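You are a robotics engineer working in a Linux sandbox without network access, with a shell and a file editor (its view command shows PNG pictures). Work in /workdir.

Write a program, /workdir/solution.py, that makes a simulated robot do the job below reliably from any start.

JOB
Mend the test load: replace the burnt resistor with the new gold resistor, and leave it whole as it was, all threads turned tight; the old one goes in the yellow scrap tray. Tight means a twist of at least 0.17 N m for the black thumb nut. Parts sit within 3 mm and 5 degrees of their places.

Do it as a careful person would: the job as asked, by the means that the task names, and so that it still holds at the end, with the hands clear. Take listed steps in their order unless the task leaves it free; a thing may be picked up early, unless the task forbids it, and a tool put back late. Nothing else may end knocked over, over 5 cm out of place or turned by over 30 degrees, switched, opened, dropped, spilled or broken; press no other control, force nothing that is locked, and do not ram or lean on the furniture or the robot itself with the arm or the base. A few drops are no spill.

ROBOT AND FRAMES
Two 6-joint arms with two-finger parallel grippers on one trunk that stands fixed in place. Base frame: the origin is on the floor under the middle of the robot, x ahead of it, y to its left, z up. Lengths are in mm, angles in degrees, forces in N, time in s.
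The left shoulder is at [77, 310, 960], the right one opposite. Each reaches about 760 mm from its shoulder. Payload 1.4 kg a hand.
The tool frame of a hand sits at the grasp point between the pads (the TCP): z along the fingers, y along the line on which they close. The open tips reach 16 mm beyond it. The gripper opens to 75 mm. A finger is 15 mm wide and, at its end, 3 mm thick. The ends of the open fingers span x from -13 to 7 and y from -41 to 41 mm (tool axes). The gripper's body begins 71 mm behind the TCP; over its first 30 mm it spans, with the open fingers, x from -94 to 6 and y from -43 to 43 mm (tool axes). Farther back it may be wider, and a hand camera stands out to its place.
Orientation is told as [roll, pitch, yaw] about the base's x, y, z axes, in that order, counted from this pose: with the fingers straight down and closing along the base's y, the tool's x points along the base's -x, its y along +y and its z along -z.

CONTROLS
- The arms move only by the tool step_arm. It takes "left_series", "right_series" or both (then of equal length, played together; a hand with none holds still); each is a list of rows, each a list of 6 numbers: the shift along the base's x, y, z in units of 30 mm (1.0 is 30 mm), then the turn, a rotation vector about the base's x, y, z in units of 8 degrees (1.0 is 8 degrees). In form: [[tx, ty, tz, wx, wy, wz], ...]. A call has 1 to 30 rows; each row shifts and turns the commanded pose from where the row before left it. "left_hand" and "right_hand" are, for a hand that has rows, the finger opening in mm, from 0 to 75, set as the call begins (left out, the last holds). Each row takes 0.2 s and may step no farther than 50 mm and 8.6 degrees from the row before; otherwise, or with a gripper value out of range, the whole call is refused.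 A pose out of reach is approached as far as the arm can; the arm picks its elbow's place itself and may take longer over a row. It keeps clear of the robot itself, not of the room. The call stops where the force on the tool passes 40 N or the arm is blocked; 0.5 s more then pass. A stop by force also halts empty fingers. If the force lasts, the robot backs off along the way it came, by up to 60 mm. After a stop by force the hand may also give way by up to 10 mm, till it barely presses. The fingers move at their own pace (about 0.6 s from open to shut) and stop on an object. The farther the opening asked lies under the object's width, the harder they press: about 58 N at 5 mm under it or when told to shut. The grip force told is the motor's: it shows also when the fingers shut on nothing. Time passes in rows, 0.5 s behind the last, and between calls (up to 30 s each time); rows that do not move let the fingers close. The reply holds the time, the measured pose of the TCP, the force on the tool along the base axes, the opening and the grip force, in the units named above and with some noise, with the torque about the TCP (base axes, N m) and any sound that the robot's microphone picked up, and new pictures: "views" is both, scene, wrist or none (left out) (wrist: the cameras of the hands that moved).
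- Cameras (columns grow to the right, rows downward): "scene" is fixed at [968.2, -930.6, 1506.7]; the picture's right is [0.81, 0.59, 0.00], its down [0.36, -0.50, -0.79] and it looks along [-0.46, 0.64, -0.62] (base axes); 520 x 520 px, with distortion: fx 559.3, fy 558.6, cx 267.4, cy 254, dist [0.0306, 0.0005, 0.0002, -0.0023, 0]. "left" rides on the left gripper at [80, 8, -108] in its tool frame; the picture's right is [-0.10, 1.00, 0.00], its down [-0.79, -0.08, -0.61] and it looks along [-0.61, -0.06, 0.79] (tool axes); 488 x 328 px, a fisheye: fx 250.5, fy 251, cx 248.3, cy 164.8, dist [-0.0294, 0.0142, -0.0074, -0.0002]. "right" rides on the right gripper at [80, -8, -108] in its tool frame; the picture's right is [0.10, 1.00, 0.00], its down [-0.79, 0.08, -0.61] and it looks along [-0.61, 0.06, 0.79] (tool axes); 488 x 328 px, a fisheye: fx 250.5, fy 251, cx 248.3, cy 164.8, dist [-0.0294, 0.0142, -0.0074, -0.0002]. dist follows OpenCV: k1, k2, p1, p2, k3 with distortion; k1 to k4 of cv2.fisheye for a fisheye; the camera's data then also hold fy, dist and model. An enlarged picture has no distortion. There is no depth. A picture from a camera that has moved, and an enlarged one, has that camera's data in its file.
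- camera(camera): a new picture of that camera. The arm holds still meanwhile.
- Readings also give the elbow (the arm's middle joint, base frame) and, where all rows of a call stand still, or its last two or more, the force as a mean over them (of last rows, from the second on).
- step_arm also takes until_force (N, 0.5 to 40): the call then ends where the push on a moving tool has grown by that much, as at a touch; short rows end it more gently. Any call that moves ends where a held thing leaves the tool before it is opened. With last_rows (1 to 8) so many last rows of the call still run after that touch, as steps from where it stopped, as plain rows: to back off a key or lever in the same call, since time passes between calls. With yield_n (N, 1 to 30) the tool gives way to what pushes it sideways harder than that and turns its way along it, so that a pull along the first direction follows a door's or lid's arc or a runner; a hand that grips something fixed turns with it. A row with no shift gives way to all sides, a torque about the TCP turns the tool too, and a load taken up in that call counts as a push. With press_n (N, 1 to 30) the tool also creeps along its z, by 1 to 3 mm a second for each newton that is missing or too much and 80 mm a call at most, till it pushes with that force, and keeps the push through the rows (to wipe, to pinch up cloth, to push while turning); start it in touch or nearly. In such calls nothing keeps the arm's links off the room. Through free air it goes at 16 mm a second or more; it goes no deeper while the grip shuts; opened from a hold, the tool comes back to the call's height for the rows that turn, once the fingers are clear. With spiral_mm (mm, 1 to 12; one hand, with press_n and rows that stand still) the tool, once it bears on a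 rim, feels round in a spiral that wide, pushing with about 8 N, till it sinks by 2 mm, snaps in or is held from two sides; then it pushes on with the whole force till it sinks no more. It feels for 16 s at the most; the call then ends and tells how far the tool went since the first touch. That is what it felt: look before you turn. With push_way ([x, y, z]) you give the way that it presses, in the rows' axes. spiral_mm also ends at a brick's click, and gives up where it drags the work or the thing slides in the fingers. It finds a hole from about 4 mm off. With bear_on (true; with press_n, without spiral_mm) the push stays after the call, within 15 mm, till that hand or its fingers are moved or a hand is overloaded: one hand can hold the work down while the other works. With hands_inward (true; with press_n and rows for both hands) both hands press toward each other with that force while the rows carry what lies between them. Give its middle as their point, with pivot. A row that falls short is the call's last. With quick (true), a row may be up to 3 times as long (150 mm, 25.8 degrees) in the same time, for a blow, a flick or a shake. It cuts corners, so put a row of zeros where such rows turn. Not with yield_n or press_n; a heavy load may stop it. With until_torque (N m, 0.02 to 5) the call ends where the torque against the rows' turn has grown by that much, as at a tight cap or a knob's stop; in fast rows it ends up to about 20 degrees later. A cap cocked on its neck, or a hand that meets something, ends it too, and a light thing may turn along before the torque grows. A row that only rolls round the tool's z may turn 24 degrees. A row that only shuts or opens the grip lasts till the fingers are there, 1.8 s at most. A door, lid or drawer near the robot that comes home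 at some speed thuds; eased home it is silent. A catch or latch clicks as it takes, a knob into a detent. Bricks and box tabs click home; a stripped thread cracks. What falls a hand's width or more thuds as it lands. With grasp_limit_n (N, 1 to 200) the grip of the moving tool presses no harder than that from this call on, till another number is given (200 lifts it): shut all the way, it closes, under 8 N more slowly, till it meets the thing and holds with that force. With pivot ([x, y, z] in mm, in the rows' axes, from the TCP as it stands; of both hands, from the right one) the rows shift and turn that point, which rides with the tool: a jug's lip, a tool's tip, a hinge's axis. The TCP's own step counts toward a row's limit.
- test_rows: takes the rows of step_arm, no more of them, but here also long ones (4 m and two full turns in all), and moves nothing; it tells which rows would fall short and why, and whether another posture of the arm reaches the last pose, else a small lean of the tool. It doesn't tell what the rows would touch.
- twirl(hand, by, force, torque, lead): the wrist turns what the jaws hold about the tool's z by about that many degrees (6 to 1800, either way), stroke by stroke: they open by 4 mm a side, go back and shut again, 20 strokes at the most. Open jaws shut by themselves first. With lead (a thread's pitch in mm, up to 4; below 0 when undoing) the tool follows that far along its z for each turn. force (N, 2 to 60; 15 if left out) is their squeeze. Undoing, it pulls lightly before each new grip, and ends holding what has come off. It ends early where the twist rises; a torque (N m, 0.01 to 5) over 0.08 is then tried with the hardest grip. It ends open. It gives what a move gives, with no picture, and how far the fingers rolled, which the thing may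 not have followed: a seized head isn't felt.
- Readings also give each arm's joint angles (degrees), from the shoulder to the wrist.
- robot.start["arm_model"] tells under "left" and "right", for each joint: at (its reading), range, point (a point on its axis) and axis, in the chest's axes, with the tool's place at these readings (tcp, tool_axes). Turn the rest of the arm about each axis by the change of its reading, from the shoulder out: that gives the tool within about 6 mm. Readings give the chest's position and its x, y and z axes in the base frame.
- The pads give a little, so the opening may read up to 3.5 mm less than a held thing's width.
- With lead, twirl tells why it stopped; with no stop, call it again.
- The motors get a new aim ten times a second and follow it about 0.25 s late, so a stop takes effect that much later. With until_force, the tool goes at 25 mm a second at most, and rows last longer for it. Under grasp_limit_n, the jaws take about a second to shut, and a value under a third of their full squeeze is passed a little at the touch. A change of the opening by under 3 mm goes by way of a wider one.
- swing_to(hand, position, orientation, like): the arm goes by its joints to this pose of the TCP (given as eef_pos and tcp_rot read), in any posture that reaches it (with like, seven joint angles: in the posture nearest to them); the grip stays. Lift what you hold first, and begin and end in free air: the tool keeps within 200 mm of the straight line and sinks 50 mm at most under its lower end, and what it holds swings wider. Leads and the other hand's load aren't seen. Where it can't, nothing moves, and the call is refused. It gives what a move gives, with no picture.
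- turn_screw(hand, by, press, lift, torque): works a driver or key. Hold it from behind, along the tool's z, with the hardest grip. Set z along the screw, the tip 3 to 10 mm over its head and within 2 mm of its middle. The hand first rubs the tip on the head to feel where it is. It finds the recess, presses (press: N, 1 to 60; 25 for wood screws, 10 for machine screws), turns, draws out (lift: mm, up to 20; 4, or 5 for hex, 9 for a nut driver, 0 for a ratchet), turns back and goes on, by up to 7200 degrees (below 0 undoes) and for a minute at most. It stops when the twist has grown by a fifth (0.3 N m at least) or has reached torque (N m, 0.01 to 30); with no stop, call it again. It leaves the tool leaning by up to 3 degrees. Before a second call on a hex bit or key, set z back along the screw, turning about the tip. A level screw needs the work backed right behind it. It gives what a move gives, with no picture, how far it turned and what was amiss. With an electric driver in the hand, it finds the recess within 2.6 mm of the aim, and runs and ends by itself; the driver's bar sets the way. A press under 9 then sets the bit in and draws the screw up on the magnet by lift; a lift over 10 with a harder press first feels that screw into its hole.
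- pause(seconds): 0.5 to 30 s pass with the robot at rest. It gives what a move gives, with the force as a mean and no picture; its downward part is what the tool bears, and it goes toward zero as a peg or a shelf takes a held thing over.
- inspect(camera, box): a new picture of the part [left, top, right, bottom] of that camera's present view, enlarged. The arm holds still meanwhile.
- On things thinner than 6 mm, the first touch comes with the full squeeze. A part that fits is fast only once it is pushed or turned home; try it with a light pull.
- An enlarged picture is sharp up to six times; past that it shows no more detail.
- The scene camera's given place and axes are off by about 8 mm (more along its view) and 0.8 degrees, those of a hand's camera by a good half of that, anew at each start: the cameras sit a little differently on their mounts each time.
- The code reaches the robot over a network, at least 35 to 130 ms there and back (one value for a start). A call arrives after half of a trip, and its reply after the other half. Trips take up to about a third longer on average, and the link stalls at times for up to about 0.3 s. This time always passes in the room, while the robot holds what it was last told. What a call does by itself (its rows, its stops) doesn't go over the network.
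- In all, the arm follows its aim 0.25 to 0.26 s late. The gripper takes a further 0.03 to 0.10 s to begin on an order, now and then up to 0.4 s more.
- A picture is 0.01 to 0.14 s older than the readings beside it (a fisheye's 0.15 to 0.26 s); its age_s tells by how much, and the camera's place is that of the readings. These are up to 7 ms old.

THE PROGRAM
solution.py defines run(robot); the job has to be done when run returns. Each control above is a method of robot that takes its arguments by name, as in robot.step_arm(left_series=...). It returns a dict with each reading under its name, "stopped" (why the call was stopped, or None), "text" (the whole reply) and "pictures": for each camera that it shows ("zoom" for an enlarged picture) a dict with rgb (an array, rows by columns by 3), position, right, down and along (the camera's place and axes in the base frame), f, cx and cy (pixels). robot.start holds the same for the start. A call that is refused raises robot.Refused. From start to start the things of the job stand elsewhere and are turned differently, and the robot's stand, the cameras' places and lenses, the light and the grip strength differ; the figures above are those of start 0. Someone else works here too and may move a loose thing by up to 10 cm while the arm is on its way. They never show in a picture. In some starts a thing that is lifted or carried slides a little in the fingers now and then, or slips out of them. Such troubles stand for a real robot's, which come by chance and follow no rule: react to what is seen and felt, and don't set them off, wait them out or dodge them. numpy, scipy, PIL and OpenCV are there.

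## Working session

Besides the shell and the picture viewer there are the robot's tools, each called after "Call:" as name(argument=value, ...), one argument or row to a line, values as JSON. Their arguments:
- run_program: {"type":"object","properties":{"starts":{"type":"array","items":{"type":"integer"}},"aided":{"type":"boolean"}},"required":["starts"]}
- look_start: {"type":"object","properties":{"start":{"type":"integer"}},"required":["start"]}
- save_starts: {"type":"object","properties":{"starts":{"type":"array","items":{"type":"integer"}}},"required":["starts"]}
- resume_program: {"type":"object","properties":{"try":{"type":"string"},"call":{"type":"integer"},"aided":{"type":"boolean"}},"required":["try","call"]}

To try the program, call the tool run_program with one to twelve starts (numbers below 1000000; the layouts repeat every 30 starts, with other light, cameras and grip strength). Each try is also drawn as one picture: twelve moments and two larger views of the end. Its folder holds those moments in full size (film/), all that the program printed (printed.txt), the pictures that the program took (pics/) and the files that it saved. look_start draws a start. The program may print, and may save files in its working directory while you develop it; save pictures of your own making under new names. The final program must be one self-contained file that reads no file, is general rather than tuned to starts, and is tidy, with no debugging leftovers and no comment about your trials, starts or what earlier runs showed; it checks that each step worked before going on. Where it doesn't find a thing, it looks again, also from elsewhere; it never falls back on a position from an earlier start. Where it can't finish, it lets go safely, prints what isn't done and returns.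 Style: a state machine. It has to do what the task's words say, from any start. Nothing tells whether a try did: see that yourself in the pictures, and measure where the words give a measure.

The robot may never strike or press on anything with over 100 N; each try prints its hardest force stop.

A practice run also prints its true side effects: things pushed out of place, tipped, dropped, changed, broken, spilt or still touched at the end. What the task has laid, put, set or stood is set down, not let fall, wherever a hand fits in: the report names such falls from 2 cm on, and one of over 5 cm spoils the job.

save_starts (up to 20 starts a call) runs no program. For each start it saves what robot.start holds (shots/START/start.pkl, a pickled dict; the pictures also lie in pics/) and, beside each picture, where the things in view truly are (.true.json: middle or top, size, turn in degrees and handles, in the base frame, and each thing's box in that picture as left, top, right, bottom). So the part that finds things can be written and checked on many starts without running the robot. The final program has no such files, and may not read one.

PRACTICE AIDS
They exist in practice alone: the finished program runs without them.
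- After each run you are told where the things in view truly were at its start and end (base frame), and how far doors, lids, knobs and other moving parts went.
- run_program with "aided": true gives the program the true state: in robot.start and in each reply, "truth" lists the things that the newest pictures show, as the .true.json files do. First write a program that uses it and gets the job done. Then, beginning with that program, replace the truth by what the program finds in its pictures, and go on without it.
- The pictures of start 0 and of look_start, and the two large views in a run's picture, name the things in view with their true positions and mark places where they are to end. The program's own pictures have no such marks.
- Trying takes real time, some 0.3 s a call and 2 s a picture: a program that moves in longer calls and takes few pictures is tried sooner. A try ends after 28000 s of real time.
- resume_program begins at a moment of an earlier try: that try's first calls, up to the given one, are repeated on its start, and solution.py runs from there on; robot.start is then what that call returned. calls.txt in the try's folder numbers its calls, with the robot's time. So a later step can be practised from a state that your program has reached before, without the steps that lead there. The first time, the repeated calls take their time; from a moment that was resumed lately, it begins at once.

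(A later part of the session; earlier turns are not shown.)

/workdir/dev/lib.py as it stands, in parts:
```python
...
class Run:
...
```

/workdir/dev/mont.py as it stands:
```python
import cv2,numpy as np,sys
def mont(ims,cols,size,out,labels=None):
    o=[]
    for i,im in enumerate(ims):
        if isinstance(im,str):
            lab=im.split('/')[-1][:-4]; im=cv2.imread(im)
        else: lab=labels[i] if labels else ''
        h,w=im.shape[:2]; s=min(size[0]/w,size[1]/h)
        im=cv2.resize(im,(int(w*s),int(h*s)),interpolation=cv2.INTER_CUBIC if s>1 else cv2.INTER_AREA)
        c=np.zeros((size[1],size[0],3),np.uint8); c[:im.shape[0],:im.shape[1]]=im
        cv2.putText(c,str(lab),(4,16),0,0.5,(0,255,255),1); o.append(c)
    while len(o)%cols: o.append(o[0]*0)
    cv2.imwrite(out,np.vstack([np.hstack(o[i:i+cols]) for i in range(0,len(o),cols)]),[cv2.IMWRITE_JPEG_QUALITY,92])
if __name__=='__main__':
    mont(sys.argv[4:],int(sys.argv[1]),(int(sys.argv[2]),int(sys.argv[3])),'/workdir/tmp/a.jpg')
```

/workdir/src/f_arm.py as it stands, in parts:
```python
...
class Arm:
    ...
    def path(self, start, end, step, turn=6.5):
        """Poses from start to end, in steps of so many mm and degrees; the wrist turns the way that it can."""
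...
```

```bash
cd /workdir && cat dev/s1.py dev/dbg.py dev/lib.py dev/sh.py
```

```text
def red_mask(image):
    r, g, b = cv2.GaussianBlur(image, (0, 0), .8).transpose(2, 0, 1)
    return (r > 1.7 * g) & (r > 1.7 * b) & (r > 50)

class Job:
    def __init__(s, robot):
        s.robot=robot; s.arm=Arm(robot,'left')
        s.cover=flat(0,0,COVER_SEAT); s.nuts={1:flat(0,STUD_Y,NUT_SEAT),-1:flat(0,-STUD_Y,NUT_SEAT)}
    def make_room(s):
        o=Arm(s.robot,'right')
        if o.point[1]>-200: o.go(pose([230,-300,o.tool[2,3]],FINGERS_DOWN))
    def find_case(s):
        a=s.arm; h=a.point[2]; spot=np.array([330,150,h])
        for k in range(5):
            a.go(hand_at(spot,0,6),opening=0); v=a.look()
            n,lab,stats,_=cv2.connectedComponentsWithStats(cv2.morphologyEx(red_mask(v.image).astype(np.uint8),cv2.MORPH_CLOSE,np.ones((3,3))))
            px=np.argwhere(lab==1+np.argmax(stats[1:,4]))[:,::-1]
            c,size,ang=cv2.minAreaRect(v.on_plane(px,v.eye[2]-300)[:,:2].astype(np.float32))
            g=flat(*(v.eye+(np.r_[c,v.eye[2]-300]-v.eye)*176/max(size)),wrap(ang+(90 if size[0]>size[1] else 0),180))
            f=v.fit(COVER,g,[20,20,30,6,6,6],reach=12); f=v.fit(COVER,f.pose,[20,20,30,6,6,6],search=10,reach=3)
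            if f.support>.85 and f.count>250: break
            spot=np.r_[g[:2,3]+[-30,40],h]
        cal=a.calibration
        cal.origin=inverse(flat(*(f.pose[:3,3]-COVER_SEAT*UP),heading(f.pose)))
        old=v.camera; cal.place(v); f=f._replace(pose=v.camera@inverse(old)@f.pose)
        cal.learn(v,f,s.cover)
    def sight(s,search=8,learn=True):
        a=s.arm; v=a.look()
        f=v.fit(COVER,s.cover,[6,6,6,2,2,2],[(NUT,p) for p in s.nuts.values()],search=search,reach=4)
        if f.support>.75 and f.count>100:
            cam=v.camera; a.calibration.learn(v,f,s.cover); f=f._replace(pose=v.camera@inverse(cam)@f.pose)
            say('learnt; left',difference(s.cover,f.pose))
        return v,f
    def fingers(s):
        a=s.arm; cal=a.calibration
        p=np.array([-45,165,60.]); a.go(hand_at(p+[0,0,50],-15,5),hand_at(p,-15,5),opening=60)
        F=fingertip_shape(60); v=a.look_closely(apply(a.tool,F.corners),20)
        v.camera=cal.nominal_mount; v.tool=np.eye(4); v.hand=Shape([])
        f=max([v.fit(F,pose(d*np.array([-.52,0,.86])),[8,8,8,.4,.4,.4],search=14) for d in(-18,-12,-6,0,6,12,18)],key=lambda f:f.count)
        cal.mean[12:15]=GRIP_POINT-apply(f.pose,GRIP_POINT); cal.spread[12:15]=.1; cal.numbers[12:15]=cal.mean[12:15]; cal.update(); say('mount',cal.mean[12:15],f.support)
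    def stroke(s,point):
        a=s.arm; b=a.bearing(point); best=None
        for lean in (20,24,28,32,36):
            ends=[]
            for sg in(-1,1):
                k=0
                while k<100 and a.margin(hand_at(point,b+sg*(k+10),lean))>7: k+=10
                ends.append(sg*k)
            if best is None or min(ends[1]-ends[0],180)>best[2]-best[1]+10:
                ex=max(ends[1]-ends[0]-180,0)/2; best=(lean,b+ends[0]+ex,b+ends[1]-ex)
        say('stroke',best); return best
    def see_nut(s,k):
        a=s.arm; v,f=s.sight(4); g=f.pose@inverse(s.cover)@s.nuts[k]
        z=a.look_closely(apply(g,NUT.corners),10); z.camera,z.tool=v.camera,v.tool
        n=z.fit(NUT,g,[2,2,3,.1,.1,.1],search=4,reach=2)
        say('nut rel cover',(s.cover@inverse(f.pose)@n.pose)[:3,3],'grip rel nut',apply(v.tool,GRIP_POINT)-n.pose[:3,3],[t['centre'] for t in true('black thumb nut')])
        return v,f,n
    def unscrew(s,k):
        a=s.arm; P=s.nuts[k][:3,3]+10.5*UP; lean,lo,hi=s.stroke(P); yaws=[hi,(lo+hi)/2,lo]
        a.go(hand_at(P+45*UP,yaws[1],lean),opening=44); s.sight(10)
        a.go(hand_at(P+30*UP,yaws[0],lean)); s.sight(10)
        seen=[]
        for y in yaws:
            a.go(hand_at(P+10*UP,y,lean)); v,f,n=s.see_nut(k); seen.append((v,inverse(v.camera)@n.pose,inverse(v.camera)@f.pose@inverse(s.cover)@s.nuts[k]))
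        C=np.array([np.r_[(a.calibration.place(v).camera@r)[:2,3],(v.camera@c)[2,3]] for v,r,c in seen]); say('centres',C.ravel())
        poly=np.polyfit(yaws,C,2); n=int(np.ceil((hi-lo)/22)); span=hi-lo
        def at(y,h): return hand_at(np.array([y*y,y,1])@poly+(10.5+h)*UP,y,lean)
        a.go(at(lo,0),step=5); a.settle(at(lo,0)); s.see_nut(k); a.aim=a.calibration.reading_for(at(lo,0))[0]
        turned=0; i=0
        while True:
            h=min(turned/360,6); h2=min((turned+span)/360,6)
            a.play([at(y,z) for y,z in np.linspace([lo,h],[hi,h2],n+1)[1:]],0,wait=5,onward=True,quick=True,grasp_limit_n=40 if i<1 else 16)
            turned+=span; i+=1; say('turned',turned,'w',a.width,a.squeeze,'F',a.force,a.moment,'err',difference(at(hi,h2),a.tool))
            if turned>=6.2*360: break
            a.play([at(y,h2) for y in np.linspace(hi,lo,n+1)[1:]],40,wait=2,onward=True,quick=True)
            s.nuts[k][2,3]=NUT_SEAT+h2
            if i in(1,4,8,11): s.see_nut(k)
        a.go(at(hi,30),step=5,onward=True); say('lifted',a.width,[t['centre'] for t in true('black thumb nut')])
        def held():
            g=flat(*(a.point-10.5*UP)); z=a.look_closely(apply(g,NUT.corners),10); f=z.fit(NUT,g,[2,2,3,1,1,1],search=4,reach=2); say('in hand',f.pose[:3,3]-a.point); return f
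        held()
        spot=np.array([-50,130+(40 if k<0 else 0)+20,BOARD_TOP+10.5]); y=a.bearing(spot)
        a.go(hand_at(P+35*UP,yaws[1],lean)); held(); a.go(hand_at(spot+80*UP,y,lean)); v=a.look(); v.fit(BOARD,np.eye(4),[5,5,5,2,2,2],[(CASE,np.eye(4)),(COVER,s.cover)],search=6)
        a.go(hand_at(spot+10*UP,y,lean)); held(); v=a.look(); v.fit(BOARD,np.eye(4),[5,5,5,2,2,2],[(CASE,np.eye(4)),(COVER,s.cover)],search=6)
        for j in range(6):
            a.go(hand_at(spot+(8-2*j)*UP,y,lean),step=2,onward=True); say('down',8-2*j,a.point-spot,a.force)
        a.open(40); s.nuts[k]=flat(*(spot-10.5*UP)); held(); a.go(hand_at(spot+90*UP,y,lean))
    def tour(s,poses):
        a=s.arm
        for p,y,l in poses:
            a.go(hand_at(np.array(p,float),y,l)); a.look(); a.look_closely(CASE.corners,5)
    def run(s):
        a=s.arm
        s.make_room(); s.find_case()
        for p,y,l in [([-20,40,170],-10,8),([-10,60,130],-70,15),([-30,-10,130],0,20)]:
            a.go(hand_at(np.array(p,float),y,l)); s.sight(20)
        s.fingers(); a.go(raised(a.tool,70)); s.sight(10)
        s.unscrew(1); s.unscrew(-1); say('cal',a.calibration.numbers)
        # cover
        H=np.array([0,0,68.]); a.go(hand_at(H+40*UP,0,22),opening=72); s.sight(); a.go(hand_at(H,0,22),step=8); a.settle(hand_at(H,0,22)); s.sight(); a.look_closely(apply(s.cover,COVER.solids[1].corners),10)
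        a.grip(40); say('cover',a.width); s.cover=s.cover.copy(); rel=inverse(a.tool)@s.cover
        for h in (5,15,50):
            a.go(hand_at(H+h*UP,0,22),step=5,onward=True); v=a.look(); f=v.fit(COVER,a.tool@rel,[3,3,3,3,3,3],search=4); a.look_closely(CASE.corners,5); say('cover',a.width,a.force)
        spot=np.array([-70,380,16.]); a.go(hand_at(spot+100*UP,0,22)); a.look(); a.go(hand_at(spot+10*UP,0,22)); v=a.look(); f=v.fit(COVER,a.tool@rel,[3,3,3,3,3,3],search=4)
        for j in range(7):
            a.go(hand_at(spot+(8-2*j)*UP,0,22),step=2,onward=True); say('down',8-2*j,a.point-spot,a.force)
        a.open(72); a.go(raised(a.tool,100))
        s.tour([([-20,40,170],-10,8),([0,0,110],0,20),([0,0,110],-45,20),([0,0,110],-90,25)])
        H=np.array([0,0,45.]); a.go(hand_at(H+30*UP,-90,25),opening=56); a.look(); a.go(hand_at(H,-90,25),step=8); a.settle(hand_at(H,-90,25)); a.look(); a.look_closely(CASE.corners,5)
        a.grip(40); say('sink',a.width)
        for h in (8,20,30,50):
            a.go(hand_at(H+h*UP,-90,25),step=5,onward=True); a.look(); a.look_closely(np.array([[-25,50,36],[25,50,36],[-25,90,52+h],[25,90,52+h]]),5); say('sink',a.width,a.force)
        spot=np.array([15,380,9.]); a.go(hand_at(spot+100*UP,-90,15)); a.look(); a.go(hand_at(spot+10*UP,-90,25)); a.look()
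        for j in range(7):
            a.go(hand_at(spot+(8-2*j)*UP,-90,25),step=2,onward=True); say('down',8-2*j,a.point-spot,a.force)
        a.open(56); a.look(); a.go(raised(a.tool,100)); a.look()
        s.tour([([-20,40,170],-10,8),([0,0,110],0,10),([0,0,110],-45,20),([0,0,110],-90,25),([0,0,70],0,22)])
        H=np.array([0,0,31.]); a.go(hand_at(H+25*UP,0,22),opening=32); a.look(); a.look_closely(apply(flat(0,0,16),RESISTOR.corners),25)
        a.go(hand_at(H,0,22),step=5); a.look_closely(apply(flat(0,0,16),RESISTOR.corners),25); a.grip(25); say('burnt',a.width)
        a.go(hand_at(H+60*UP,0,22),step=8,onward=True); a.look(); a.look_closely(apply(flat(0,0,76),RESISTOR.corners),25)
        s.tour([([20,0,130],0,10),([20,0,130],-60,20)])
def run(robot): Job(robot).run()
# ---- dev-only logging
import pickle as _pk, time as _tm
DBG={'views':[],'calls':[],'fits':[]}
class _Spy:
    def __init__(s,r): s._r=r; s.n=0; s.last=r.start
    def __getattr__(s,k):
        a=getattr(s._r,k)
        if not callable(a) or k=='Refused': return a
        def f(**kw):
            r=a(**kw); s.n+=1; s.last=r
            if 'truth' in r: DBG['truth']=r['truth']
            DBG['n']=s.n; DBG['clock']=r.get('clock',DBG.get('clock'))
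            DBG['calls'].append((k,kw,{a:b for a,b in r.items() if a!='pictures'}))
            if r.get('stopped'): say('STOP',r['stopped'][:150])
            for l in r.get('text','').split('\n'):
                if 'sound' in l or 'heard' in l: say('SOUND',l[:120])
            return r
        return f
_log=open('log.txt','w')
def say(*a):
    np.set_printoptions(precision=2,suppress=True,linewidth=200)
    print(f"[{DBG.get('n',0)} {DBG.get('clock',0)}]",*[round(float(x),2) if isinstance(x,(float,np.floating)) else x for x in a],file=_log,flush=True)
_view=Arm.view
def _v(self,picture):
    v=_view(self,picture)
    if picture is not self.robot.start['pictures'][self.side]:
        v.n=DBG.get('n',0)
        DBG['views'].append(dict(n=v.n,joints=v.joints,width=self.width,camera=v.camera,tool=v.tool,numbers=self.calibration.numbers.copy(),origin=self.calibration.origin.copy(),truth=DBG.get('truth')))
    return v
Arm.view=_v
_fit=View.fit
def _f(self,shape,guess,*a,**k):
    r=_fit(self,shape,guess,*a,**k)
    name=[n for n,s in globals().items() if s is shape and n.isupper()]; name=name[0] if name else '?'
    DBG['fits'].append((getattr(self,'n',0),name,guess,r.pose,r.support,r.count,self.camera.copy()))
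    say('  fit',name,r.pose[:3,3],rotvec(r.pose),'d',difference(guess,r.pose)[:3],'sup',r.support,r.count)
    return r
View.fit=_f
def true(name): return [t for t in DBG.get('truth',[]) if t['name']==name]
_run=run
def run(robot):
    try: _run(_Spy(robot))
    except Exception:
        import traceback; t=traceback.format_exc(); say(t); print('CRASH',t[-300:])
    finally: _pk.dump(DBG,open('dbg.pkl','wb'))
import glob,json,pickle,os,sys,time
sys.path[:0]=['/workdir/dev','/workdir']
from mont import mont
for f in sorted(glob.glob('/workdir/src/[a-z]_*.py')): exec(compile(open(f).read(),f,'exec'))
np.set_printoptions(precision=2,suppress=True,linewidth=200)
def loadpic(f):
    f=f[:-4] if f.endswith('.png') else f
    d=json.load(open(f+'.json')); d['rgb']=cv2.imread(f+'.png')[:,:,::-1].copy(); return d
def overlay(v,items,k=1,others=(),gain=1.):
    items=[(*i,others)[:3] for i in items]
    im=cv2.resize(np.clip(255*(v.image[:,:,2::-1]/255)**(1/gain),0,255).astype(np.uint8),None,fx=k,fy=k,interpolation=cv2.INTER_CUBIC)
    for j,(shape,place,others) in enumerate(items):
        rows=shape.edges(apply(inverse(place),v.eye)); P=apply(place,rows[:,:3]); ok=v.sees(P,others)
        for u,o in zip(v.project(P),ok):
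            if o: cv2.circle(im,tuple(np.round(((u+.5)*k-.5)*16).astype(int)),12,[(0,255,0),(255,0,255),(255,255,0),(0,128,255)][j%4],-1,cv2.LINE_AA,4)
    return im
class Run:
    def __init__(s,d):
        s.d='/workdir/runs/'+d; s.D=pickle.load(open(s.d+'/dbg.pkl','rb')); s.views={v['n']:v for v in s.D['views']}
        num=lambda f:int(os.path.basename(f).split('_')[0])
        fs=sorted([f for f in glob.glob(s.d+'/pics/*.png') if num(f)>0],key=num); s.files=dict(zip(sorted(s.views)[::-1],fs[::-1]))
        s.start=int(d.split('start')[1])
    def view(s,n):
        m=s.views[n]; v=View(loadpic(s.files[n]),m['width']); v.joints=m['joints']; v.camera=m['camera']; v.tool=m['tool']; v.truth=m['truth']; v.n=n; return v
    def fits(s,n=None,name=None): return [f for f in s.D['fits'] if (n is None or f[0]==n) and (name is None or f[1]==name)]
    def over(s,n,k=1,gain=1.):
        v=s.view(n); fs=s.fits(n)
        if fs: v.tool=fs[-1][6]@inverse(v.camera)@v.tool; v.camera=fs[-1][6]
        return overlay(v,[(globals()[f[1]],f[3]) for f in fs if f[1] in globals()],k,gain=gain)
    def calls(s,a,b):
        for i,(k,kw,r) in enumerate(s.D['calls'][a-1:b],a):
            if 'left_eef_pos' in r: print(i,k,len(kw.get('left_series',[])),(np.sum(kw.get('left_series',[[0]*6]),0)*np.repeat([30,8],3)).round(1),r['left_eef_pos'],r['left_tcp_rot'],np.array(r['left_joint angles'])[MOVING_JOINTS].round(0),r['left_wrist_force'],r['left_width'],(r['stopped'] or '')[:40])
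import sys; sys.path.insert(0,'/workdir/dev')
from lib import *
R=Run(sys.argv[1]); cols=int(sys.argv[2]); sz=int(sys.argv[3]); gain=float(sys.argv[4])
ns=[int(x) for x in sys.argv[5:]]
ns=[n for n in ns if n in R.views]
mont([R.over(n,2 if R.view(n).image.shape[0]<400 else 1,gain=gain) for n in ns],cols,(sz,int(sz*.8)),'tmp/a.jpg',ns)
```

View /workdir/start0/pics/000_scene.png

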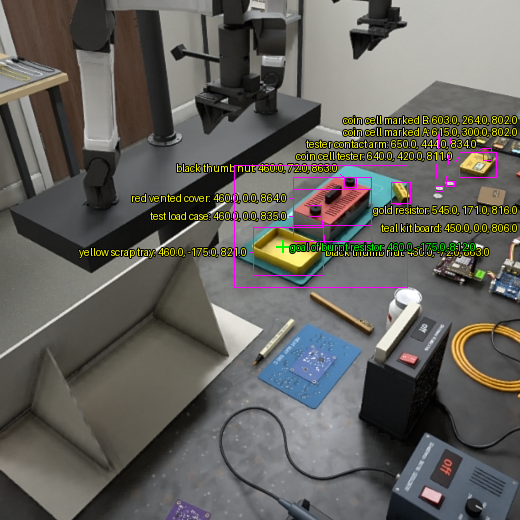

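```bash
cd /workdir && cat tab.py && python tab.py | cut -c1-220 | head -70; cat runs/011_start4/log.txt | cut -c1-200 | head -120
```

```text
import json,pickle,sys
import numpy as np
def truth(s):
    out={}
    for c in ['scene','left','right']:
        for t in json.load(open(f'shots/{s}/pics/000_{c}.true.json'))['things']:
            k=(t['name'],tuple(t.get('centre',t.get('top',[]))))
            out.setdefault(k,dict(t,seen=[]))
            if 'box' in t: out[k]['seen'].append(c)
    return list(out.values())
if __name__=='__main__':
  for s in range(30):
    T=truth(s)
    st=pickle.load(open(f'shots/{s}/start.pkl','rb'))
    cov=[t for t in T if t['name']=='red vented cover']
    c=np.array(cov[0]['centre']) if cov else None
    g=[t for t in T if t['name']=='gold resistor' and t['centre'][2]!=826]
    b=[t for t in T if t['name']=='burnt resistor']
    y=[t for t in T if t['name']=='yellow scrap tray']
    print(s,'cov',c,cov[0]['yaw'],''.join(x[0] for x in cov[0]['seen']),'| new',[(t['centre'],t['yaw'],t['tilt'],''.join(x[0] for x in t['seen'])) for t in g],'| b',[t['centre'][1]-c[1] for t in b],'| tray',[(t['centre'][:2],t['yaw']) for t in y],'| L',np.round(st['left_eef_pos']),'R',np.round(st['right_eef_pos']),np.round(st['right_tcp_rot']),'cam',np.round(st['pictures']['scene']['position']))
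0 cov [460.   0. 864.] -90.0 slr | new [([545.0, 171.0, 816.0], -128.0, 14, 'sl')] | b [np.float64(0.0)] | tray [([460.0, -175.0], -90.0)] | L [ 272.  446. 1027.] R [ 249. -114. 1028.] [ 0. -0.  0.] cam [ 968. -931. 1507
1 cov [410. -50. 864.] -90.0 slr | new [([495.0, 137.0, 815.0], -34.0, 16, 'sr')] | b [np.float64(0.0)] | tray [([410.0, -225.0], -90.0)] | L [ 308.  301. 1027.] R [ 281. -179. 1028.] [0. 0. 0.] cam [ -560. -1126.  1384.
2 cov [410.   0. 864.] -90.0 slr | new [([365.0, 167.0, 818.0], 99.0, 0, 'slr')] | b [] | tray [([410.0, -175.0], -90.0)] | L [ 274.  443. 1025.] R [ 251. -105. 1028.] [0. 0. 0.] cam [ 926. -897. 1562.]
3 cov [410. 100. 864.] -90.0 slr | new [([323.0, 258.0, 818.0], 82.0, 0, 'slr')] | b [np.float64(0.0)] | tray [([410.0, -75.0], -90.0)] | L [ 290.  164. 1029.] R [ 257.  -94. 1028.] [-0. -0.  1.] cam [ 856. -932. 1333.]
4 cov [510. 150. 864.] -90.0 slr | new [([430.0, 177.0, 818.0], 30.0, 0, 'slr')] | b [np.float64(0.0)] | tray [([510.0, -25.0], -90.0)] | L [ 280.  181. 1028.] R [ 307. -301.  884.] [-0.  0.  0.] cam [  31.    8. 1486.]
5 cov [510. 100. 864.] -90.0 slr | new [([407.0, 98.0, 816.0], 136.0, 15, 'slr')] | b [np.float64(0.0)] | tray [([510.0, -75.0], -90.0)] | L [ 294.  158. 1028.] R [ 309. -300.  884.] [ 0. -0.  0.] cam [ -62. -886. 1214.]
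6 cov [460. 150. 864.] -90.0 slr | new [([508.0, 359.0, 818.0], -86.0, 0, 'sr')] | b [np.float64(0.0)] | tray [([460.0, -25.0], -90.0)] | L [ 318.  234. 1028.] R [ 308. -299.  884.] [ 0. -0.  0.] cam [ 839. -970. 1213.]
7 cov [410.   0. 864.] -90.0 slr | new [([354.0, 118.0, 818.0], -108.0, 0, 'lr')] | b [np.float64(0.0)] | tray [([456.0, -155.0], 99.0)] | L [ 308.  299. 1027.] R [ 254. -105. 1028.] [-0. -0.  0.] cam [  908. -1041.  124
8 cov [410. 150. 864.] -90.0 slr | new [([292.0, 111.0, 809.0], 177.0, 90, 'slr')] | b [] | tray [([410.0, -25.0], -90.0)] | L [ 292.  266. 1028.] R [ 238. -465. 1035.] [-1. -0. -0.] cam [  24.   20. 1481.]
9 cov [460.   0. 864.] -90.0 slr | new [([505.0, 256.0, 814.0], -130.0, 11, 'slr')] | b [np.float64(0.0)] | tray [([460.0, -175.0], -90.0)] | L [ 308.  300. 1028.] R [ 282. -179. 1028.] [0. 0. 0.] cam [  927. -1097.  113
10 cov [360. 100. 864.] -90.0 sl | new [([288.0, 320.0, 818.0], -78.0, 0, 'sl')] | b [np.float64(0.0)] | tray [] | L [ 282.  178. 1028.] R [ 498. -300.  875.] [-0. -0. -0.] cam [ 889. -664. 1684.]
11 cov [410.   0. 864.] -90.0 slr | new [([476.0, 167.0, 818.0], 16.0, 0, 'slr')] | b [np.float64(0.0)] | tray [([410.0, -175.0], -90.0)] | L [ 308.  299. 1027.] R [ 248. -116. 1028.] [-0. -0.  0.] cam [  852. -1045.  13
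12 cov [410. 100. 864.] -90.0 slr | new [([382.0, 269.0, 818.0], -105.0, 0, 'lr')] | b [np.float64(0.0)] | tray [([410.0, -75.0], -90.0)] | L [ 292.  164. 1028.] R [ 261.  -80. 1028.] [0. 0. 0.] cam [  780. -1032.  1210.
13 cov [460.  50. 864.] -90.0 slr | new [([480.0, 242.0, 818.0], -38.0, 0, 'slr')] | b [np.float64(0.0)] | tray [([469.0, -121.0], -112.0)] | L [ 292.  162. 1028.] R [ 260.  -87. 1028.] [ 0. -0.  0.] cam [ -54. -933. 127
14 cov [360. 100. 864.] -90.0 sl | new [([260.0, 123.0, 817.0], -94.0, 16, 'sl')] | b [np.float64(0.0)] | tray [] | L [ 286.  172. 1028.] R [ 497. -299.  886.] [0. 0. 0.] cam [  18.   -0. 1474.]
15 cov [410.   0. 864.] -90.0 slr | new [([439.0, 143.0, 818.0], -179.0, 0, 'slr')] | b [] | tray [([410.0, -175.0], -90.0)] | L [ 251.  106. 1028.] R [ 289. -169. 1028.] [-0. -0.  0.] cam [ 905. -826. 1559.]
16 cov [510. 150. 864.] -90.0 slr | new [([604.0, 119.0, 815.0], -53.0, 11, 'slr')] | b [np.float64(0.0)] | tray [([510.0, -25.0], -90.0)] | L [ 286.  175. 1028.] R [ 309. -301.  884.] [-0. -0.  0.] cam [ 867. -961. 1166
17 cov [410.   0. 864.] -90.0 slr | new [([322.0, 103.0, 818.0], -145.0, 0, 'slr')] | b [] | tray [([410.0, -175.0], -90.0)] | L [ 263.   88. 1027.] R [ 304. -144. 1028.] [ 0. -1.  0.] cam [ 908. -731. 1661.]
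18 cov [510. 100. 864.] -90.0 slr | new [([513.0, 357.0, 809.0], 142.0, 90, 'sr')] | b [np.float64(0.0)] | tray [([510.0, -75.0], -90.0)] | L [ 282.  180. 1028.] R [ 267.  -82. 1027.] [ 2. -2.  0.] cam [ 992. -839. 1444.
19 cov [460.  50. 864.] -90.0 slr | new [([485.0, 264.0, 818.0], 19.0, 0, 'slr')] | b [np.float64(0.0)] | tray [([460.0, -125.0], -90.0)] | L [ 302.  145. 1028.] R [ 252. -108. 1028.] [ 0. -0.  0.] cam [ 954. -987. 1302.
20 cov [510. 100. 864.] -90.0 slr | new [([417.0, 220.0, 818.0], 37.0, 0, 'slr')] | b [np.float64(0.0)] | tray [([510.0, -75.0], -90.0)] | L [ 278.  184. 1029.] R [ 309. -301.  884.] [-0. -0.  0.] cam [ 945. -550. 1683.]
21 cov [360. 100. 864.] -90.0 sl | new [([314.0, 310.0, 818.0], -13.0, 0, 'sl')] | b [np.float64(0.0)] | tray [] | L [ 319.  233. 1028.] R [ 498. -300.  875.] [ 0. -0.  0.] cam [  20.   34. 1483.]
22 cov [410. 150. 864.] -90.0 slr | new [([433.0, 295.0, 818.0], 89.0, 0, 'sl')] | b [np.float64(0.0)] | tray [([410.0, -25.0], -90.0)] | L [ 273.  192. 1028.] R [ 238. -465. 1035.] [-1. -0. -0.] cam [ 922.  619. 1171.]
23 cov [410.   0. 864.] -90.0 slr | new [([310.0, 114.0, 817.0], 109.0, 15, 'slr')] | b [np.float64(0.0)] | tray [([410.0, -175.0], -90.0)] | L [ 260.   85. 1028.] R [ 252. -107. 1028.] [ 0. -0.  0.] cam [ 926. -772. 163
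24 cov [460.   0. 864.] -90.0 slr | new [([480.0, 297.0, 810.0], -91.0, 0, 'slr')] | b [np.float64(0.0)] | tray [([460.0, -175.0], -90.0)] | L [ 308.  299. 1027.] R [ 291. -164. 1028.] [ 0. -0.  0.] cam [  945. -1008.  1
25 cov [510. 100. 864.] -90.0 slr | new [([410.0, 36.0, 817.0], 72.0, 15, 'slr')] | b [np.float64(0.0)] | tray [([510.0, -75.0], -90.0)] | L [ 279.  183. 1028.] R [ 309. -301.  884.] [-0. -0.  0.] cam [  872. -1002.  116
26 cov [410. 100. 864.] -90.0 slr | new [([392.0, 315.0, 818.0], -113.0, 0, 'sl')] | b [] | tray [([410.0, -75.0], -90.0)] | L [ 285.  174. 1028.] R [ 390. -222.  884.] [-0. -0.  0.] cam [  781. -1004.  1290.]
27 cov [460. 100. 864.] -90.0 slr | new [([427.0, 232.0, 818.0], 77.0, 0, 'lr')] | b [np.float64(0.0)] | tray [([460.0, -75.0], -90.0)] | L [ 292.  163. 1028.] R [ 260.  -86. 1028.] [ 0. -0.  0.] cam [ 1008. -1264.  1178
28 cov [460.  50. 864.] -90.0 slr | new [([373.0, -40.0, 818.0], 178.0, 0, 'slr')] | b [np.float64(0.0)] | tray [([460.0, -125.0], -90.0)] | L [ 298.  153. 1028.] R [ 309. -301.  884.] [-0. -0.  0.] cam [ 870. -705. 1640
29 cov [360. 150. 864.] -90.0 sl | new [([312.0, 284.0, 818.0], 74.0, 0, 'sl')] | b [np.float64(0.0)] | tray [] | L [ 310.  244. 1028.] R [ 498. -300.  885.] [ 0. -0.  0.] cam [  23.   20. 1480.]
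[2 1.0]   fit COVER [709.73 227.99 663.07] [ -3.41   7.33 -90.89] d [-2.46 -2.91  4.12] sup 0.29 129
[2 1.0]   fit COVER [707.48 224.85 665.43] [ -5.66   5.38 -93.7 ] d [-2.25 -3.14  2.36] sup 0.29 124
[4 2.4]   fit COVER [514.74 157.37 845.67] [ 1.05  1.02 -1.52] d [ 1.99 -1.08 -4.04] sup 0.97 387
[4 2.4]   fit COVER [514.74 157.37 845.67] [ 1.05  1.02 -1.52] d [-0. -0. -0.] sup 0.97 387
[6 3.8]   fit COVER [ 1.54  0.52 52.68] [ 0.09 -0.29  0.17] d [1.54 0.52 0.68] sup 1.0 413
[6 3.8] learnt; left [ 0.23  0.01 -0.12  0.03 -0.1   0.08]
[8 6.6]   fit COVER [-1.73 -0.95 51.39] [ 0.08  0.06 -0.11] d [-1.73 -0.95 -0.61] sup 0.76 285
[8 6.6] learnt; left [-0.06 -0.09 -0.21  0.   -0.   -0.06]
[10 9.7]   fit COVER [ 2.6  -1.75 55.09] [ 0.3  -0.16  0.6 ] d [ 2.6  -1.75  3.09] sup 0.97 377
[10 9.7] learnt; left [-0.06 -0.16  0.9   0.09 -0.07  0.13]
[12 12.2]   fit ? [  5.84   1.87 -15.73] [-0.13 -0.07  0.16] d [-3.52  1.87 -0.25] sup 0.38 20
[12 12.2]   fit ? [ -1.98   6.2  -10.93] [ 0.02  0.   -0.04] d [-8.22  6.2  -0.61] sup 0.44 23
[12 12.2]   fit ? [-5.19  6.12  1.61] [ 0.05 -0.05 -0.01] d [-8.31  6.12  6.77] sup 1.0 52
[12 12.2]   fit ? [-5.19  6.12  1.61] [ 0.05 -0.06 -0.01] d [-5.19  6.12  1.61] sup 1.0 52
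[12 12.2]   fit ? [-5.19  6.12  1.62] [ 0.05 -0.06 -0.01] d [-2.07  6.12 -3.54] sup 1.0 52
[12 12.2]   fit ? [-5.19  6.12  1.62] [ 0.05 -0.06 -0.01] d [ 1.05  6.12 -8.7 ] sup 1.0 52
[12 12.2]   fit ? [-9.97  7.99  9.62] [ 0.26 -0.16  0.44] d [-0.61  7.99 -5.86] sup 0.52 27
[12 12.2] mount [ 5.2  -6.11 -1.61] 1.0
[14 13.6]   fit COVER [-0.29 -0.53 52.88] [ 0.45 -0.88  0.09] d [-0.29 -0.53  0.88] sup 0.98 360
[14 13.6] learnt; left [ 0.52 -2.64 -0.48  0.03 -0.44 -0.07]
[14 13.6] stroke (20, np.float64(-97.28191595565752), np.float64(82.71808404434248))
[16 15.7]   fit COVER [ 2.06  0.26 52.35] [ 0.07 -0.07  0.23] d [2.06 0.26 0.35] sup 0.98 386
[16 15.7] learnt; left [ 1.25  0.16  0.17  0.03 -0.05  0.19]
[18 19.3]   fit COVER [-3.53  2.31 51.82] [ 0.18  0.48 -0.11] d [-3.53  2.31 -0.18] sup 0.99 239
[18 19.3] learnt; left [-1.8   1.78  0.39 -0.06 -0.03 -0.16]
[20 20.4]   fit COVER [-2.08  2.63 52.73] [-0.03 -0.01  0.02] d [-2.08  2.63  0.73] sup 0.98 255
[20 20.4] learnt; left [-1.24  1.8   0.65 -0.03 -0.01 -0.01]
[21 20.4]   fit NUT [-1.13 73.75 56.86] [-0.02 -0.03 -0.01] d [ 0.1  -0.06  1.25] sup 0.67 59
[21 20.4] nut rel cover [ 0.1  71.94 56.25] grip rel nut [ 1.07 -1.45 16.36] [[510.0, 222.0, 863.0], [510.0, 78.0, 863.0]]
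[23 24.0]   fit COVER [ 1.78 -0.45 52.24] [-0.04 -0.09  0.08] d [ 1.78 -0.45  0.24] sup 0.95 333
[23 24.0] learnt; left [ 0.87 -0.2   0.23 -0.03 -0.07  0.06]
[24 24.0]   fit NUT [ 0.41 71.95 55.48] [-0.04 -0.11  0.06] d [-0.37  0.15  0.3 ] sup 0.68 60
[24 24.0] nut rel cover [-0.37 72.15 55.3 ] grip rel nut [-0.47 -0.44 19.62] [[510.0, 222.0, 863.0], [510.0, 78.0, 863.0]]
[26 27.7]   fit COVER [-3.76 -2.94 51.56] [ 0.12  0.29 -0.41] d [-3.76 -2.94 -0.44] sup 0.91 254
[26 27.7] learnt; left [-3.06 -2.48 -0.27  0.07  0.21 -0.34]
[27 27.7]   fit NUT [-2.08 69.25 55.1 ] [ 0.05  0.21 -0.34] d [ 0.54 -0.26  0.28] sup 0.82 72
[27 27.7] nut rel cover [ 0.54 71.75 55.28] grip rel nut [ 1.58  4.3  21.22] [[510.0, 222.0, 863.0], [510.0, 78.0, 863.0]]
[27 27.7] centres [-1.22 74.29 55.54  0.99 72.42 55.21 -2.08 69.25 54.82]
[29 29.3]   fit COVER [-2.79 -5.26 52.15] [ 0.07 -0.05 -0.35] d [-2.79 -5.26  0.15] sup 0.92 245
[29 29.3] learnt; left [-2.11 -4.61  0.16  0.04 -0.01 -0.3 ]
[30 29.3]   fit NUT [-1.62 67.51 55.43] [ 0.01 -0.02 -0.3 ] d [0.11 0.12 0.23] sup 0.75 66
[30 29.3] nut rel cover [ 0.11 72.12 55.23] grip rel nut [0.65 3.08 9.68] [[510.0, 222.0, 863.0], [510.0, 78.0, 863.0]]
[31 33.8] turned 180.0 w 23.6 35.6 F [-7.6  2.9 -3. ] [-0.1  -0.15 -0.06] err [-0.14 -1.13 -0.65 -0.59  0.49 -0.38]
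[33 36.8]   fit COVER [-2.57 -2.   52.33] [-0.01 -0.05 -1.03] d [-2.57 -2.    0.33] sup 0.94 243
[33 36.8] learnt; left [-1.92 -1.52  0.33  0.   -0.03 -0.96]
[34 36.8]   fit NUT [-0.51 71.27 56.37] [-0.03 -0.02 -0.96] d [0.2  0.8  0.54] sup 0.74 65
[34 36.8] nut rel cover [ 0.19 72.8  56.04] grip rel nut [ 0.89 -1.28  9.59] [[510.0, 222.0, 863.0], [510.0, 78.0, 863.0]]
[35 41.7] turned 360.0 w 23.9 12.1 F [-2.4  0.8 -3.6] [-0.05  0.11 -0.02] err [ 0.63  1.   -0.48  0.26  0.04 -0.7 ]
[37 49.8] turned 540.0 w 24.3 11.7 F [-8.5  3.7 -2.3] [-0.15  0.04 -0.05] err [ 0.15  0.11 -0.55  0.    0.37 -0.49]
[39 57.9] turned 720.0 w 24.1 11.7 F [-8.2  2.1 -0.5] [-0.01 -0.15 -0.06] err [ 0.57  1.   -1.55  0.2   0.33 -0.59]
[41 61.3]   fit COVER [-1.74 -2.04 52.2 ] [-0.   -0.09 -0.68] d [-1.74 -2.04  0.2 ] sup 0.95 229
[41 61.3] learnt; left [-1.31 -1.6   0.21  0.   -0.07 -0.62]
[42 61.3]   fit NUT [-0.53 71.13 57.61] [-0.02 -0.07 -0.62] d [-0.    0.74  0.39] sup 0.67 59
[42 61.3] nut rel cover [-0.01 72.74 57.39] grip rel nut [-0.4  -1.03 10.03] [[510.0, 222.0, 865.0], [510.0, 78.0, 863.0]]
[43 66.6] turned 900.0 w 24.0 11.0 F [-7.6  3.4 -1.3] [-0.05 -0.05 -0.05] err [ 0.15  0.88 -2.09  0.18  0.19 -0.62]
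[45 74.7] turned 1080.0 w 24.3 11.3 F [-7.2  3.4 -4.9] [-0.09  0.02 -0.09] err [ 0.26  0.38 -2.58 -0.1   0.33 -0.59]
[47 82.6] turned 1260.0 w 23.9 10.8 F [-8.5  3.2 -4.2] [ 0.05 -0.13 -0.06] err [ 0.35  0.98 -1.4   0.3   0.27 -0.58]
[49 90.5] turned 1440.0 w 24.2 11.2 F [-4.8  3.  -3. ] [-0.11  0.05 -0.06] err [ 0.54  1.28 -1.73  0.5   0.34 -0.33]
[51 94.0]   fit COVER [-0.89 -1.05 51.36] [-0.1   0.04 -0.07] d [-0.89 -1.05 -0.64] sup 0.95 236
[51 94.0] learnt; left [-0.67 -0.82 -0.56 -0.09  0.04 -0.05]
[52 94.0]   fit NUT [ 0.26 71.51 60.52] [-0.1   0.03 -0.05] d [0.85 0.32 2.19] sup 0.6 53
[52 94.0] nut rel cover [ 0.85 72.32 61.19] grip rel nut [-1.88 -1.34  7.26] [[510.0, 222.0, 867.0], [510.0, 78.0, 863.0]]
[53 99.0] turned 1620.0 w 24.1 10.9 F [-8.7  2.9 -3.6] [-0.08 -0.12 -0.09] err [ 0.45  1.71 -2.23  0.3   0.29 -0.36]
[55 107.0] turned 1800.0 w 23.9 15.1 F [-7.8  2.9 -0.8] [-0.03 -0.01 -0.05] err [ 0.44  0.88 -2.02  0.18  0.12 -0.64]
[57 115.1] turned 1980.0 w 24.1 12.8 F [-7.7  4.  -0.6] [-0.03  0.01 -0.05] err [ 0.55  1.42 -2.52  0.32  0.38 -0.53]
[59 118.6]   fit COVER [-0.26 -0.42 52.48] [ 0.09  0.04 -0.23] d [-0.26 -0.42  0.48] sup 0.96 235
[59 118.6] learnt; left [-0.21 -0.33  0.44  0.08  0.04 -0.21]
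[60 118.6]   fit NUT [-0.28 71.87 61.29] [ 0.06  0.04 -0.21] d [-0.34  0.22  0.25] sup 0.58 51
[60 118.6] nut rel cover [-0.34 72.22 60.75] grip rel nut [ 0.17 -1.11 10.14] [[510.0, 222.0, 868.0], [510.0, 78.0, 863.0]]
[61 123.6] turned 2160.0 w 24.1 14.9 F [-6.3  2.4 -0.1] [ 0.06 -0.07 -0.01] err [ 0.44  1.61 -1.19  0.37  0.09 -0.51]
[63 131.5] turned 2340.0 w 24.0 11.9 F [-5.2  2.  -1.2] [-0.05  0.01 -0.05] err [ 1.07 -0.09 -0.62 -0.25 -0.   -0.4 ]
[64 133.1] lifted 24.0 [[510.0, 220.0, 891.0], [510.0, 78.0, 863.0]]
[65 133.1]   fit NUT [-0.91 71.7  84.27] [0.21 0.36 0.  ] d [-0.15 -2.02  2.4 ] sup 0.53 32
[65 133.1] in hand [-0.15 -2.02 -8.1 ]
[67 136.4]   fit NUT [-0.91 72.81 93.58] [ 0.   -0.65 -0.  ] d [-1.03  0.31  2.46] sup 0.5 30
[67 136.4] in hand [-1.03  0.31 -8.04]
[69 137.7]   fit BOARD [ 4.32  2.4  -0.8 ] [-0.16 -0.16  0.08] d [ 4.32  2.4  -0.8 ] sup 0.81 120
[71 139.0]   fit NUT [-46.51 151.45  19.92] [0.58 0.99 0.  ] d [ 3.34 -0.28 -0.39] sup 0.58 34
[71 139.0] in hand [  3.34  -0.28 -10.89]
[72 139.0]   fit BOARD [ 5.1   1.73 -2.11] [0.66 0.29 0.59] d [ 5.1   1.73 -2.11] sup 0.94 97
[73 140.3] down 8 [-0.06  0.25  9.28] [ 0.5 -0.6  1.3]
[74 141.3] down 6 [-0.34  0.77  7.1 ] [0.3 0.5 1.5]
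[75 142.3] down 4 [-0.04  0.29  5.39] [0.2 0.4 1. ]
[76 143.3] down 2 [ 0.68 -0.12  3.72] [0.6 0.4 1.6]
[77 144.3] down 0 [-0.15 -0.29  1.79] [-2.9  0.9 -0.3]
[78 145.3] down -2 [-0.23 -0.57 -0.4 ] [-1.7  0.4  0.8]
[80 146.7]   fit NUT [-51.32 149.47   7.33] [ 0.25 -0.71 -0.1 ] d [-0.99  0.14 -0.27] sup 0.62 55
[80 146.7] in hand [ -0.99   0.14 -10.77]
[81 148.0] stroke (20, np.float64(-103.83683420715985), np.float64(46.16316579284015))
[83 150.4]   fit COVER [ 1.65 -1.16 51.93] [-0.27  0.36  0.27] d [ 1.65 -1.16 -0.07] sup 0.95 331
[83 150.4] learnt; left [ 0.93 -0.84 -0.2  -0.07  0.31  0.24]
[85 153.6]   fit COVER [-0.73  1.88 50.45] [ 0.15 -0.04  0.53] d [-0.73  1.88 -1.55] sup 0.97 341
[85 153.6] learnt; left [-0.1   1.19 -0.84  0.09 -0.05  0.5 ]
[87 155.1]   fit COVER [-0.    0.94 52.15] [ 0.04 -0.16  0.22] d [-0.    0.94  0.15] sup 0.97 325
[87 155.1] learnt; left [-0.05  0.71  0.13  0.03 -0.13  0.21]
[88 155.1]   fit NUT [  1.92 -70.24  55.62] [ 0.03 -0.1   0.21] d [1.71 1.06 0.52] sup 0.66 58
[88 155.1] nut rel cover [  1.72 -70.95  55.51] grip rel nut [-1.62 -4.15 17.43] [[455.0, 298.0, 815.0], [510.0, 78.0, 863.0]]
[90 158.3]   fit COVER [ 1.54 -0.12 52.88] [-0.56  0.12  0.21] d [ 1.54 -0.12  0.88] sup 0.92 299
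[90 158.3] learnt; left [ 1.09  0.05  0.73 -0.46  0.1   0.19]
[91 158.3]   fit NUT [  2.41 -72.15  54.99] [-0.44  0.1   0.19] d [ 1.09 -0.23 -1.31] sup 0.57 50
[91 158.3] nut rel cover [  1.09 -72.22  53.69] grip rel nut [-1.89  2.09 21.54] [[455.0, 298.0, 815.0], [510.0, 78.0, 863.0]]
[93 161.8]   fit COVER [-1.3  -0.38 51.19] [-0.4   0.15 -0.09] d [-1.3  -0.38 -0.81] sup 0.99 263
[93 161.8] learnt; left [-0.81 -0.24 -0.63 -0.31  0.12 -0.08]
[94 161.8]   fit NUT [ -0.19 -73.86  55.52] [-0.33  0.1  -0.08] d [ 0.72 -1.63  0.76] sup 0.61 54
[94 161.8] nut rel cover [  0.72 -73.64  55.76] grip rel nut [-0.9   2.64 20.2 ] [[455.0, 298.0, 815.0], [510.0, 78.0, 863.0]]
[94 161.8] centres [  1.89 -70.21  54.88   2.56 -71.93  56.35  -0.19 -73.86  54.76]
[99 165.9]   fit COVER [-1.25 -1.98 51.85] [-0.14  0.04  0.07] d [-1.25 -1.98 -0.15] sup 0.99 266
[99 165.9] learnt; left [-0.91 -1.73 -0.11 -0.1   0.03  0.07]
[100 165.9]   fit NUT [ -0.52 -73.74  55.63] [-0.11  0.02  0.07] d [ 0.3  -0.01  0.61] sup 0.55 48
[100 165.9] nut rel cover [  0.3  -72.01  55.61] grip rel nut [ 0.29 -0.18  9.66] [[455.0, 298.0, 815.0], [510.0, 78.0, 863.0]]
[101 170.3] turned 150.0 w 23.2 33.4 F [-8.4  5.   0.6] [-0.22 -0.23 -0.04] err [-0.57 -0.34 -0.   -0.06  1.38 -0.03]
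[103 173.7]   fit COVER [ 2.07 -0.04 52.  ] [ 0.01  0.17 -0.62] d [ 2.07 -0.04  0.  ] sup 0.98 258
[103 173.7] learnt; left [ 1.71 -0.04 -0.02  0.02  0.16 -0.59]
[104 173.7]   fit NUT [  0.26 -71.33  56.19] [ 0.01  0.15 -0.59] d [-0.72  0.71  0.82] sup 0.5 44
[104 173.7] nut rel cover [ -0.73 -71.3   56.23] grip rel nut [ 1.27 -4.02  9.37] [[455.0, 298.0, 815.0], [510.0, 78.0, 863.0]]
[105 179.1] turned 300.0 w 22.8 12.4 F [ 2.8 -1.8  2.9] [-0.14  0.05 -0.06] err [ 1.02  0.96 -0.11  0.22  0.5  -0.2 ]
[107 186.6] turned 450.0 w 24.1 11.8 F [-7.4  5.1  1. ] [-0.07  0.04 -0.07] err [ 0.9   1.   -0.82  0.23  0.37 -0.13]
[109 193.7] turned 600.0 w 24.2 15.5 F [-7.1  5.6  0. ] [-0.07  0.   -0.06] err [-0.89 -0.82 -0.94 -0.27  1.   -0.41]
[111 196.8]   fit COVER [ 1.03  1.17 51.78] [-0.11  0.36  0.18] d [ 1.03  1.17 -0.22] sup 0.99 261
[111 196.8] learnt; left [ 0.78  1.03 -0.2  -0.1   0.32  0.16]
```

```bash
cd /workdir && sed -n '150,330p' runs/011_start4/log.txt | cut -c1-170 | grep -v learnt | tail -110; python - <<'E'
import sys; sys.path.insert(0,'dev')
from lib import *
R=Run('011_start4'); print(sorted(R.views))
E
```

```text
[146 284.3]   fit BOARD [ 4.13  0.05 -1.34] [0.29 0.17 0.34] d [ 4.13  0.05 -1.34] sup 0.95 82
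[147 285.6] down 8 [-0.32  0.58  9.42] [-1.1 -0.2  1.4]
[148 286.6] down 6 [-1.35  0.59  7.44] [ 0.1 -0.7  1.2]
[149 287.6] down 4 [-1.13  1.28  6.45] [-0.2  0.5  1.4]
[150 288.6] down 2 [-1.65  0.98  3.85] [-0.6 -0.7  1.4]
[151 289.6] down 0 [-0.67  0.6   1.99] [-0.4  0.   1.4]
[152 290.6] down -2 [-1.17  0.09 -0.48] [-2.3  0.1  2.4]
[154 292.0]   fit NUT [-50.26 189.46   7.91] [-0.03 -0.26  0.04] d [ 0.81 -3.04 -0.05] sup 0.73 64
[154 292.0] in hand [  0.81  -3.04 -10.55]
[155 293.3] cal [ 0.93  0.54  1.21 -1.68 -1.52  0.75  7.57 25.36 -2.54  0.21 -1.19 -0.63  6.4  -6.07 -1.68 -0.36  0.09 -0.93]
[157 295.1]   fit COVER [ 1.07  0.93 52.43] [ 0.03  0.24 -0.2 ] d [1.07 0.93 0.43] sup 0.97 400
[161 299.2]   fit COVER [ 0.79  0.26 52.23] [-0.02 -0.29 -0.35] d [0.79 0.26 0.23] sup 0.91 301
[163 302.2] cover 55.8
[165 303.2]   fit COVER [ 0.58 -0.84 53.88] [-0.04 -0.33 -0.24] d [ 0.79 -0.75 -0.01] sup 0.91 310
[166 303.2] cover 55.8 [ 1.2 -0.7 -2.7]
[168 304.7]   fit COVER [-0.23 -0.39 63.58] [ 0.04 -0.19 -0.11] d [ 0.34 -0.94  0.36] sup 0.89 301
[169 304.7] cover 55.8 [-0.1 -0.2 -3. ]
[171 307.1]   fit COVER [-1.5  -0.21 97.61] [ 0.2   0.24 -0.21] d [ 0.42 -0.77  0.25] sup 0.86 291
[172 307.1] cover 55.8 [-0.2  0.1 -2.6]
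[176 311.6]   fit COVER [-66.97 377.81   9.  ] [-0.56 -0.16 -0.43] d [ 0.41 -0.92  0.36] sup 0.9 305
[177 312.5] down 8 [ 2.99 -2.08  6.19] [ 0.7 -0.2  0. ]
[178 313.3] down 6 [ 1.24 -3.32  3.88] [ 1.3  1.7 -0.6]
[179 314.1] down 4 [ 1.23 -2.82  3.19] [0.1 0.  0.5]
[180 314.9] down 2 [ 1.24 -3.05  1.71] [-0.2 -0.3  1.2]
[181 315.7] down 0 [ 1.97 -1.82  0.56] [ 0.2 -0.9  1.6]
[182 316.5] down -2 [ 1.88 -1.4  -0.14] [-0.3 -1.9  3.4]
[183 317.3] down -4 [ 1.77 -0.97 -0.73] [0.1 0.1 9.1]
[206 337.1] sink 35.7
[209 338.1] sink 35.7 [-5.2  0.5 -2. ]
[212 339.5] sink 35.7 [ 7.1 -1.8 -1.4]
[215 340.9] sink 35.7 [ 1.  -0.4 -4. ]
[218 342.7] sink 35.7 [-1.2 -1.1 -2.6]
[223 347.4] down 8 [ -9.47 -89.62  60.37] [-2.7 -1.  -2. ]
[224 348.4] down 6 [ -7.88 -89.5   58.97] [-6.2 -2.  -2.6]
[225 349.5] down 4 [ -7.07 -89.59  56.78] [-8.  -3.4 -2. ]
[226 350.5] down 2 [ -8.68 -90.25  53.47] [ 0.  -0.5 -2.2]
[227 351.5] down 0 [ -7.4  -90.46  53.88] [-7.5 -3.1 -1.8]
[228 352.5] down -2 [ -9.98 -91.3   50.05] [-0.9 -0.1 -1.9]
[229 353.6] down -4 [ -8.52 -90.99  49.37] [-3.9 -1.  -1.7]
[254 375.4] burnt 17.4
[255 377.6] SOUND heard: pop
[2, 4, 6, 8, 10, 12, 14, 16, 18, 20, 21, 23, 24, 26, 27, 29, 30, 33, 34, 41, 42, 51, 52, 59, 60, 65, 67, 69, 71, 72, 80, 83, 85, 87, 88, 90, 91, 93, 94, 99, 100, 103, 104, 111, 112, 121, 122, 129, 130, 139, 141, 143, 145, 146, 154, 157, 161, 162, 165, 166, 168, 169, 171, 172, 174, 176, 187, 188, 190, 191, 193, 194, 196, 197, 199, 204, 205, 208, 209, 211, 212, 214, 215, 217, 218, 220, 222, 231, 233, 235, 236, 238, 239, 241, 242, 244, 245, 247, 248, 250, 251, 253, 256, 257, 259, 260, 262, 263]
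```

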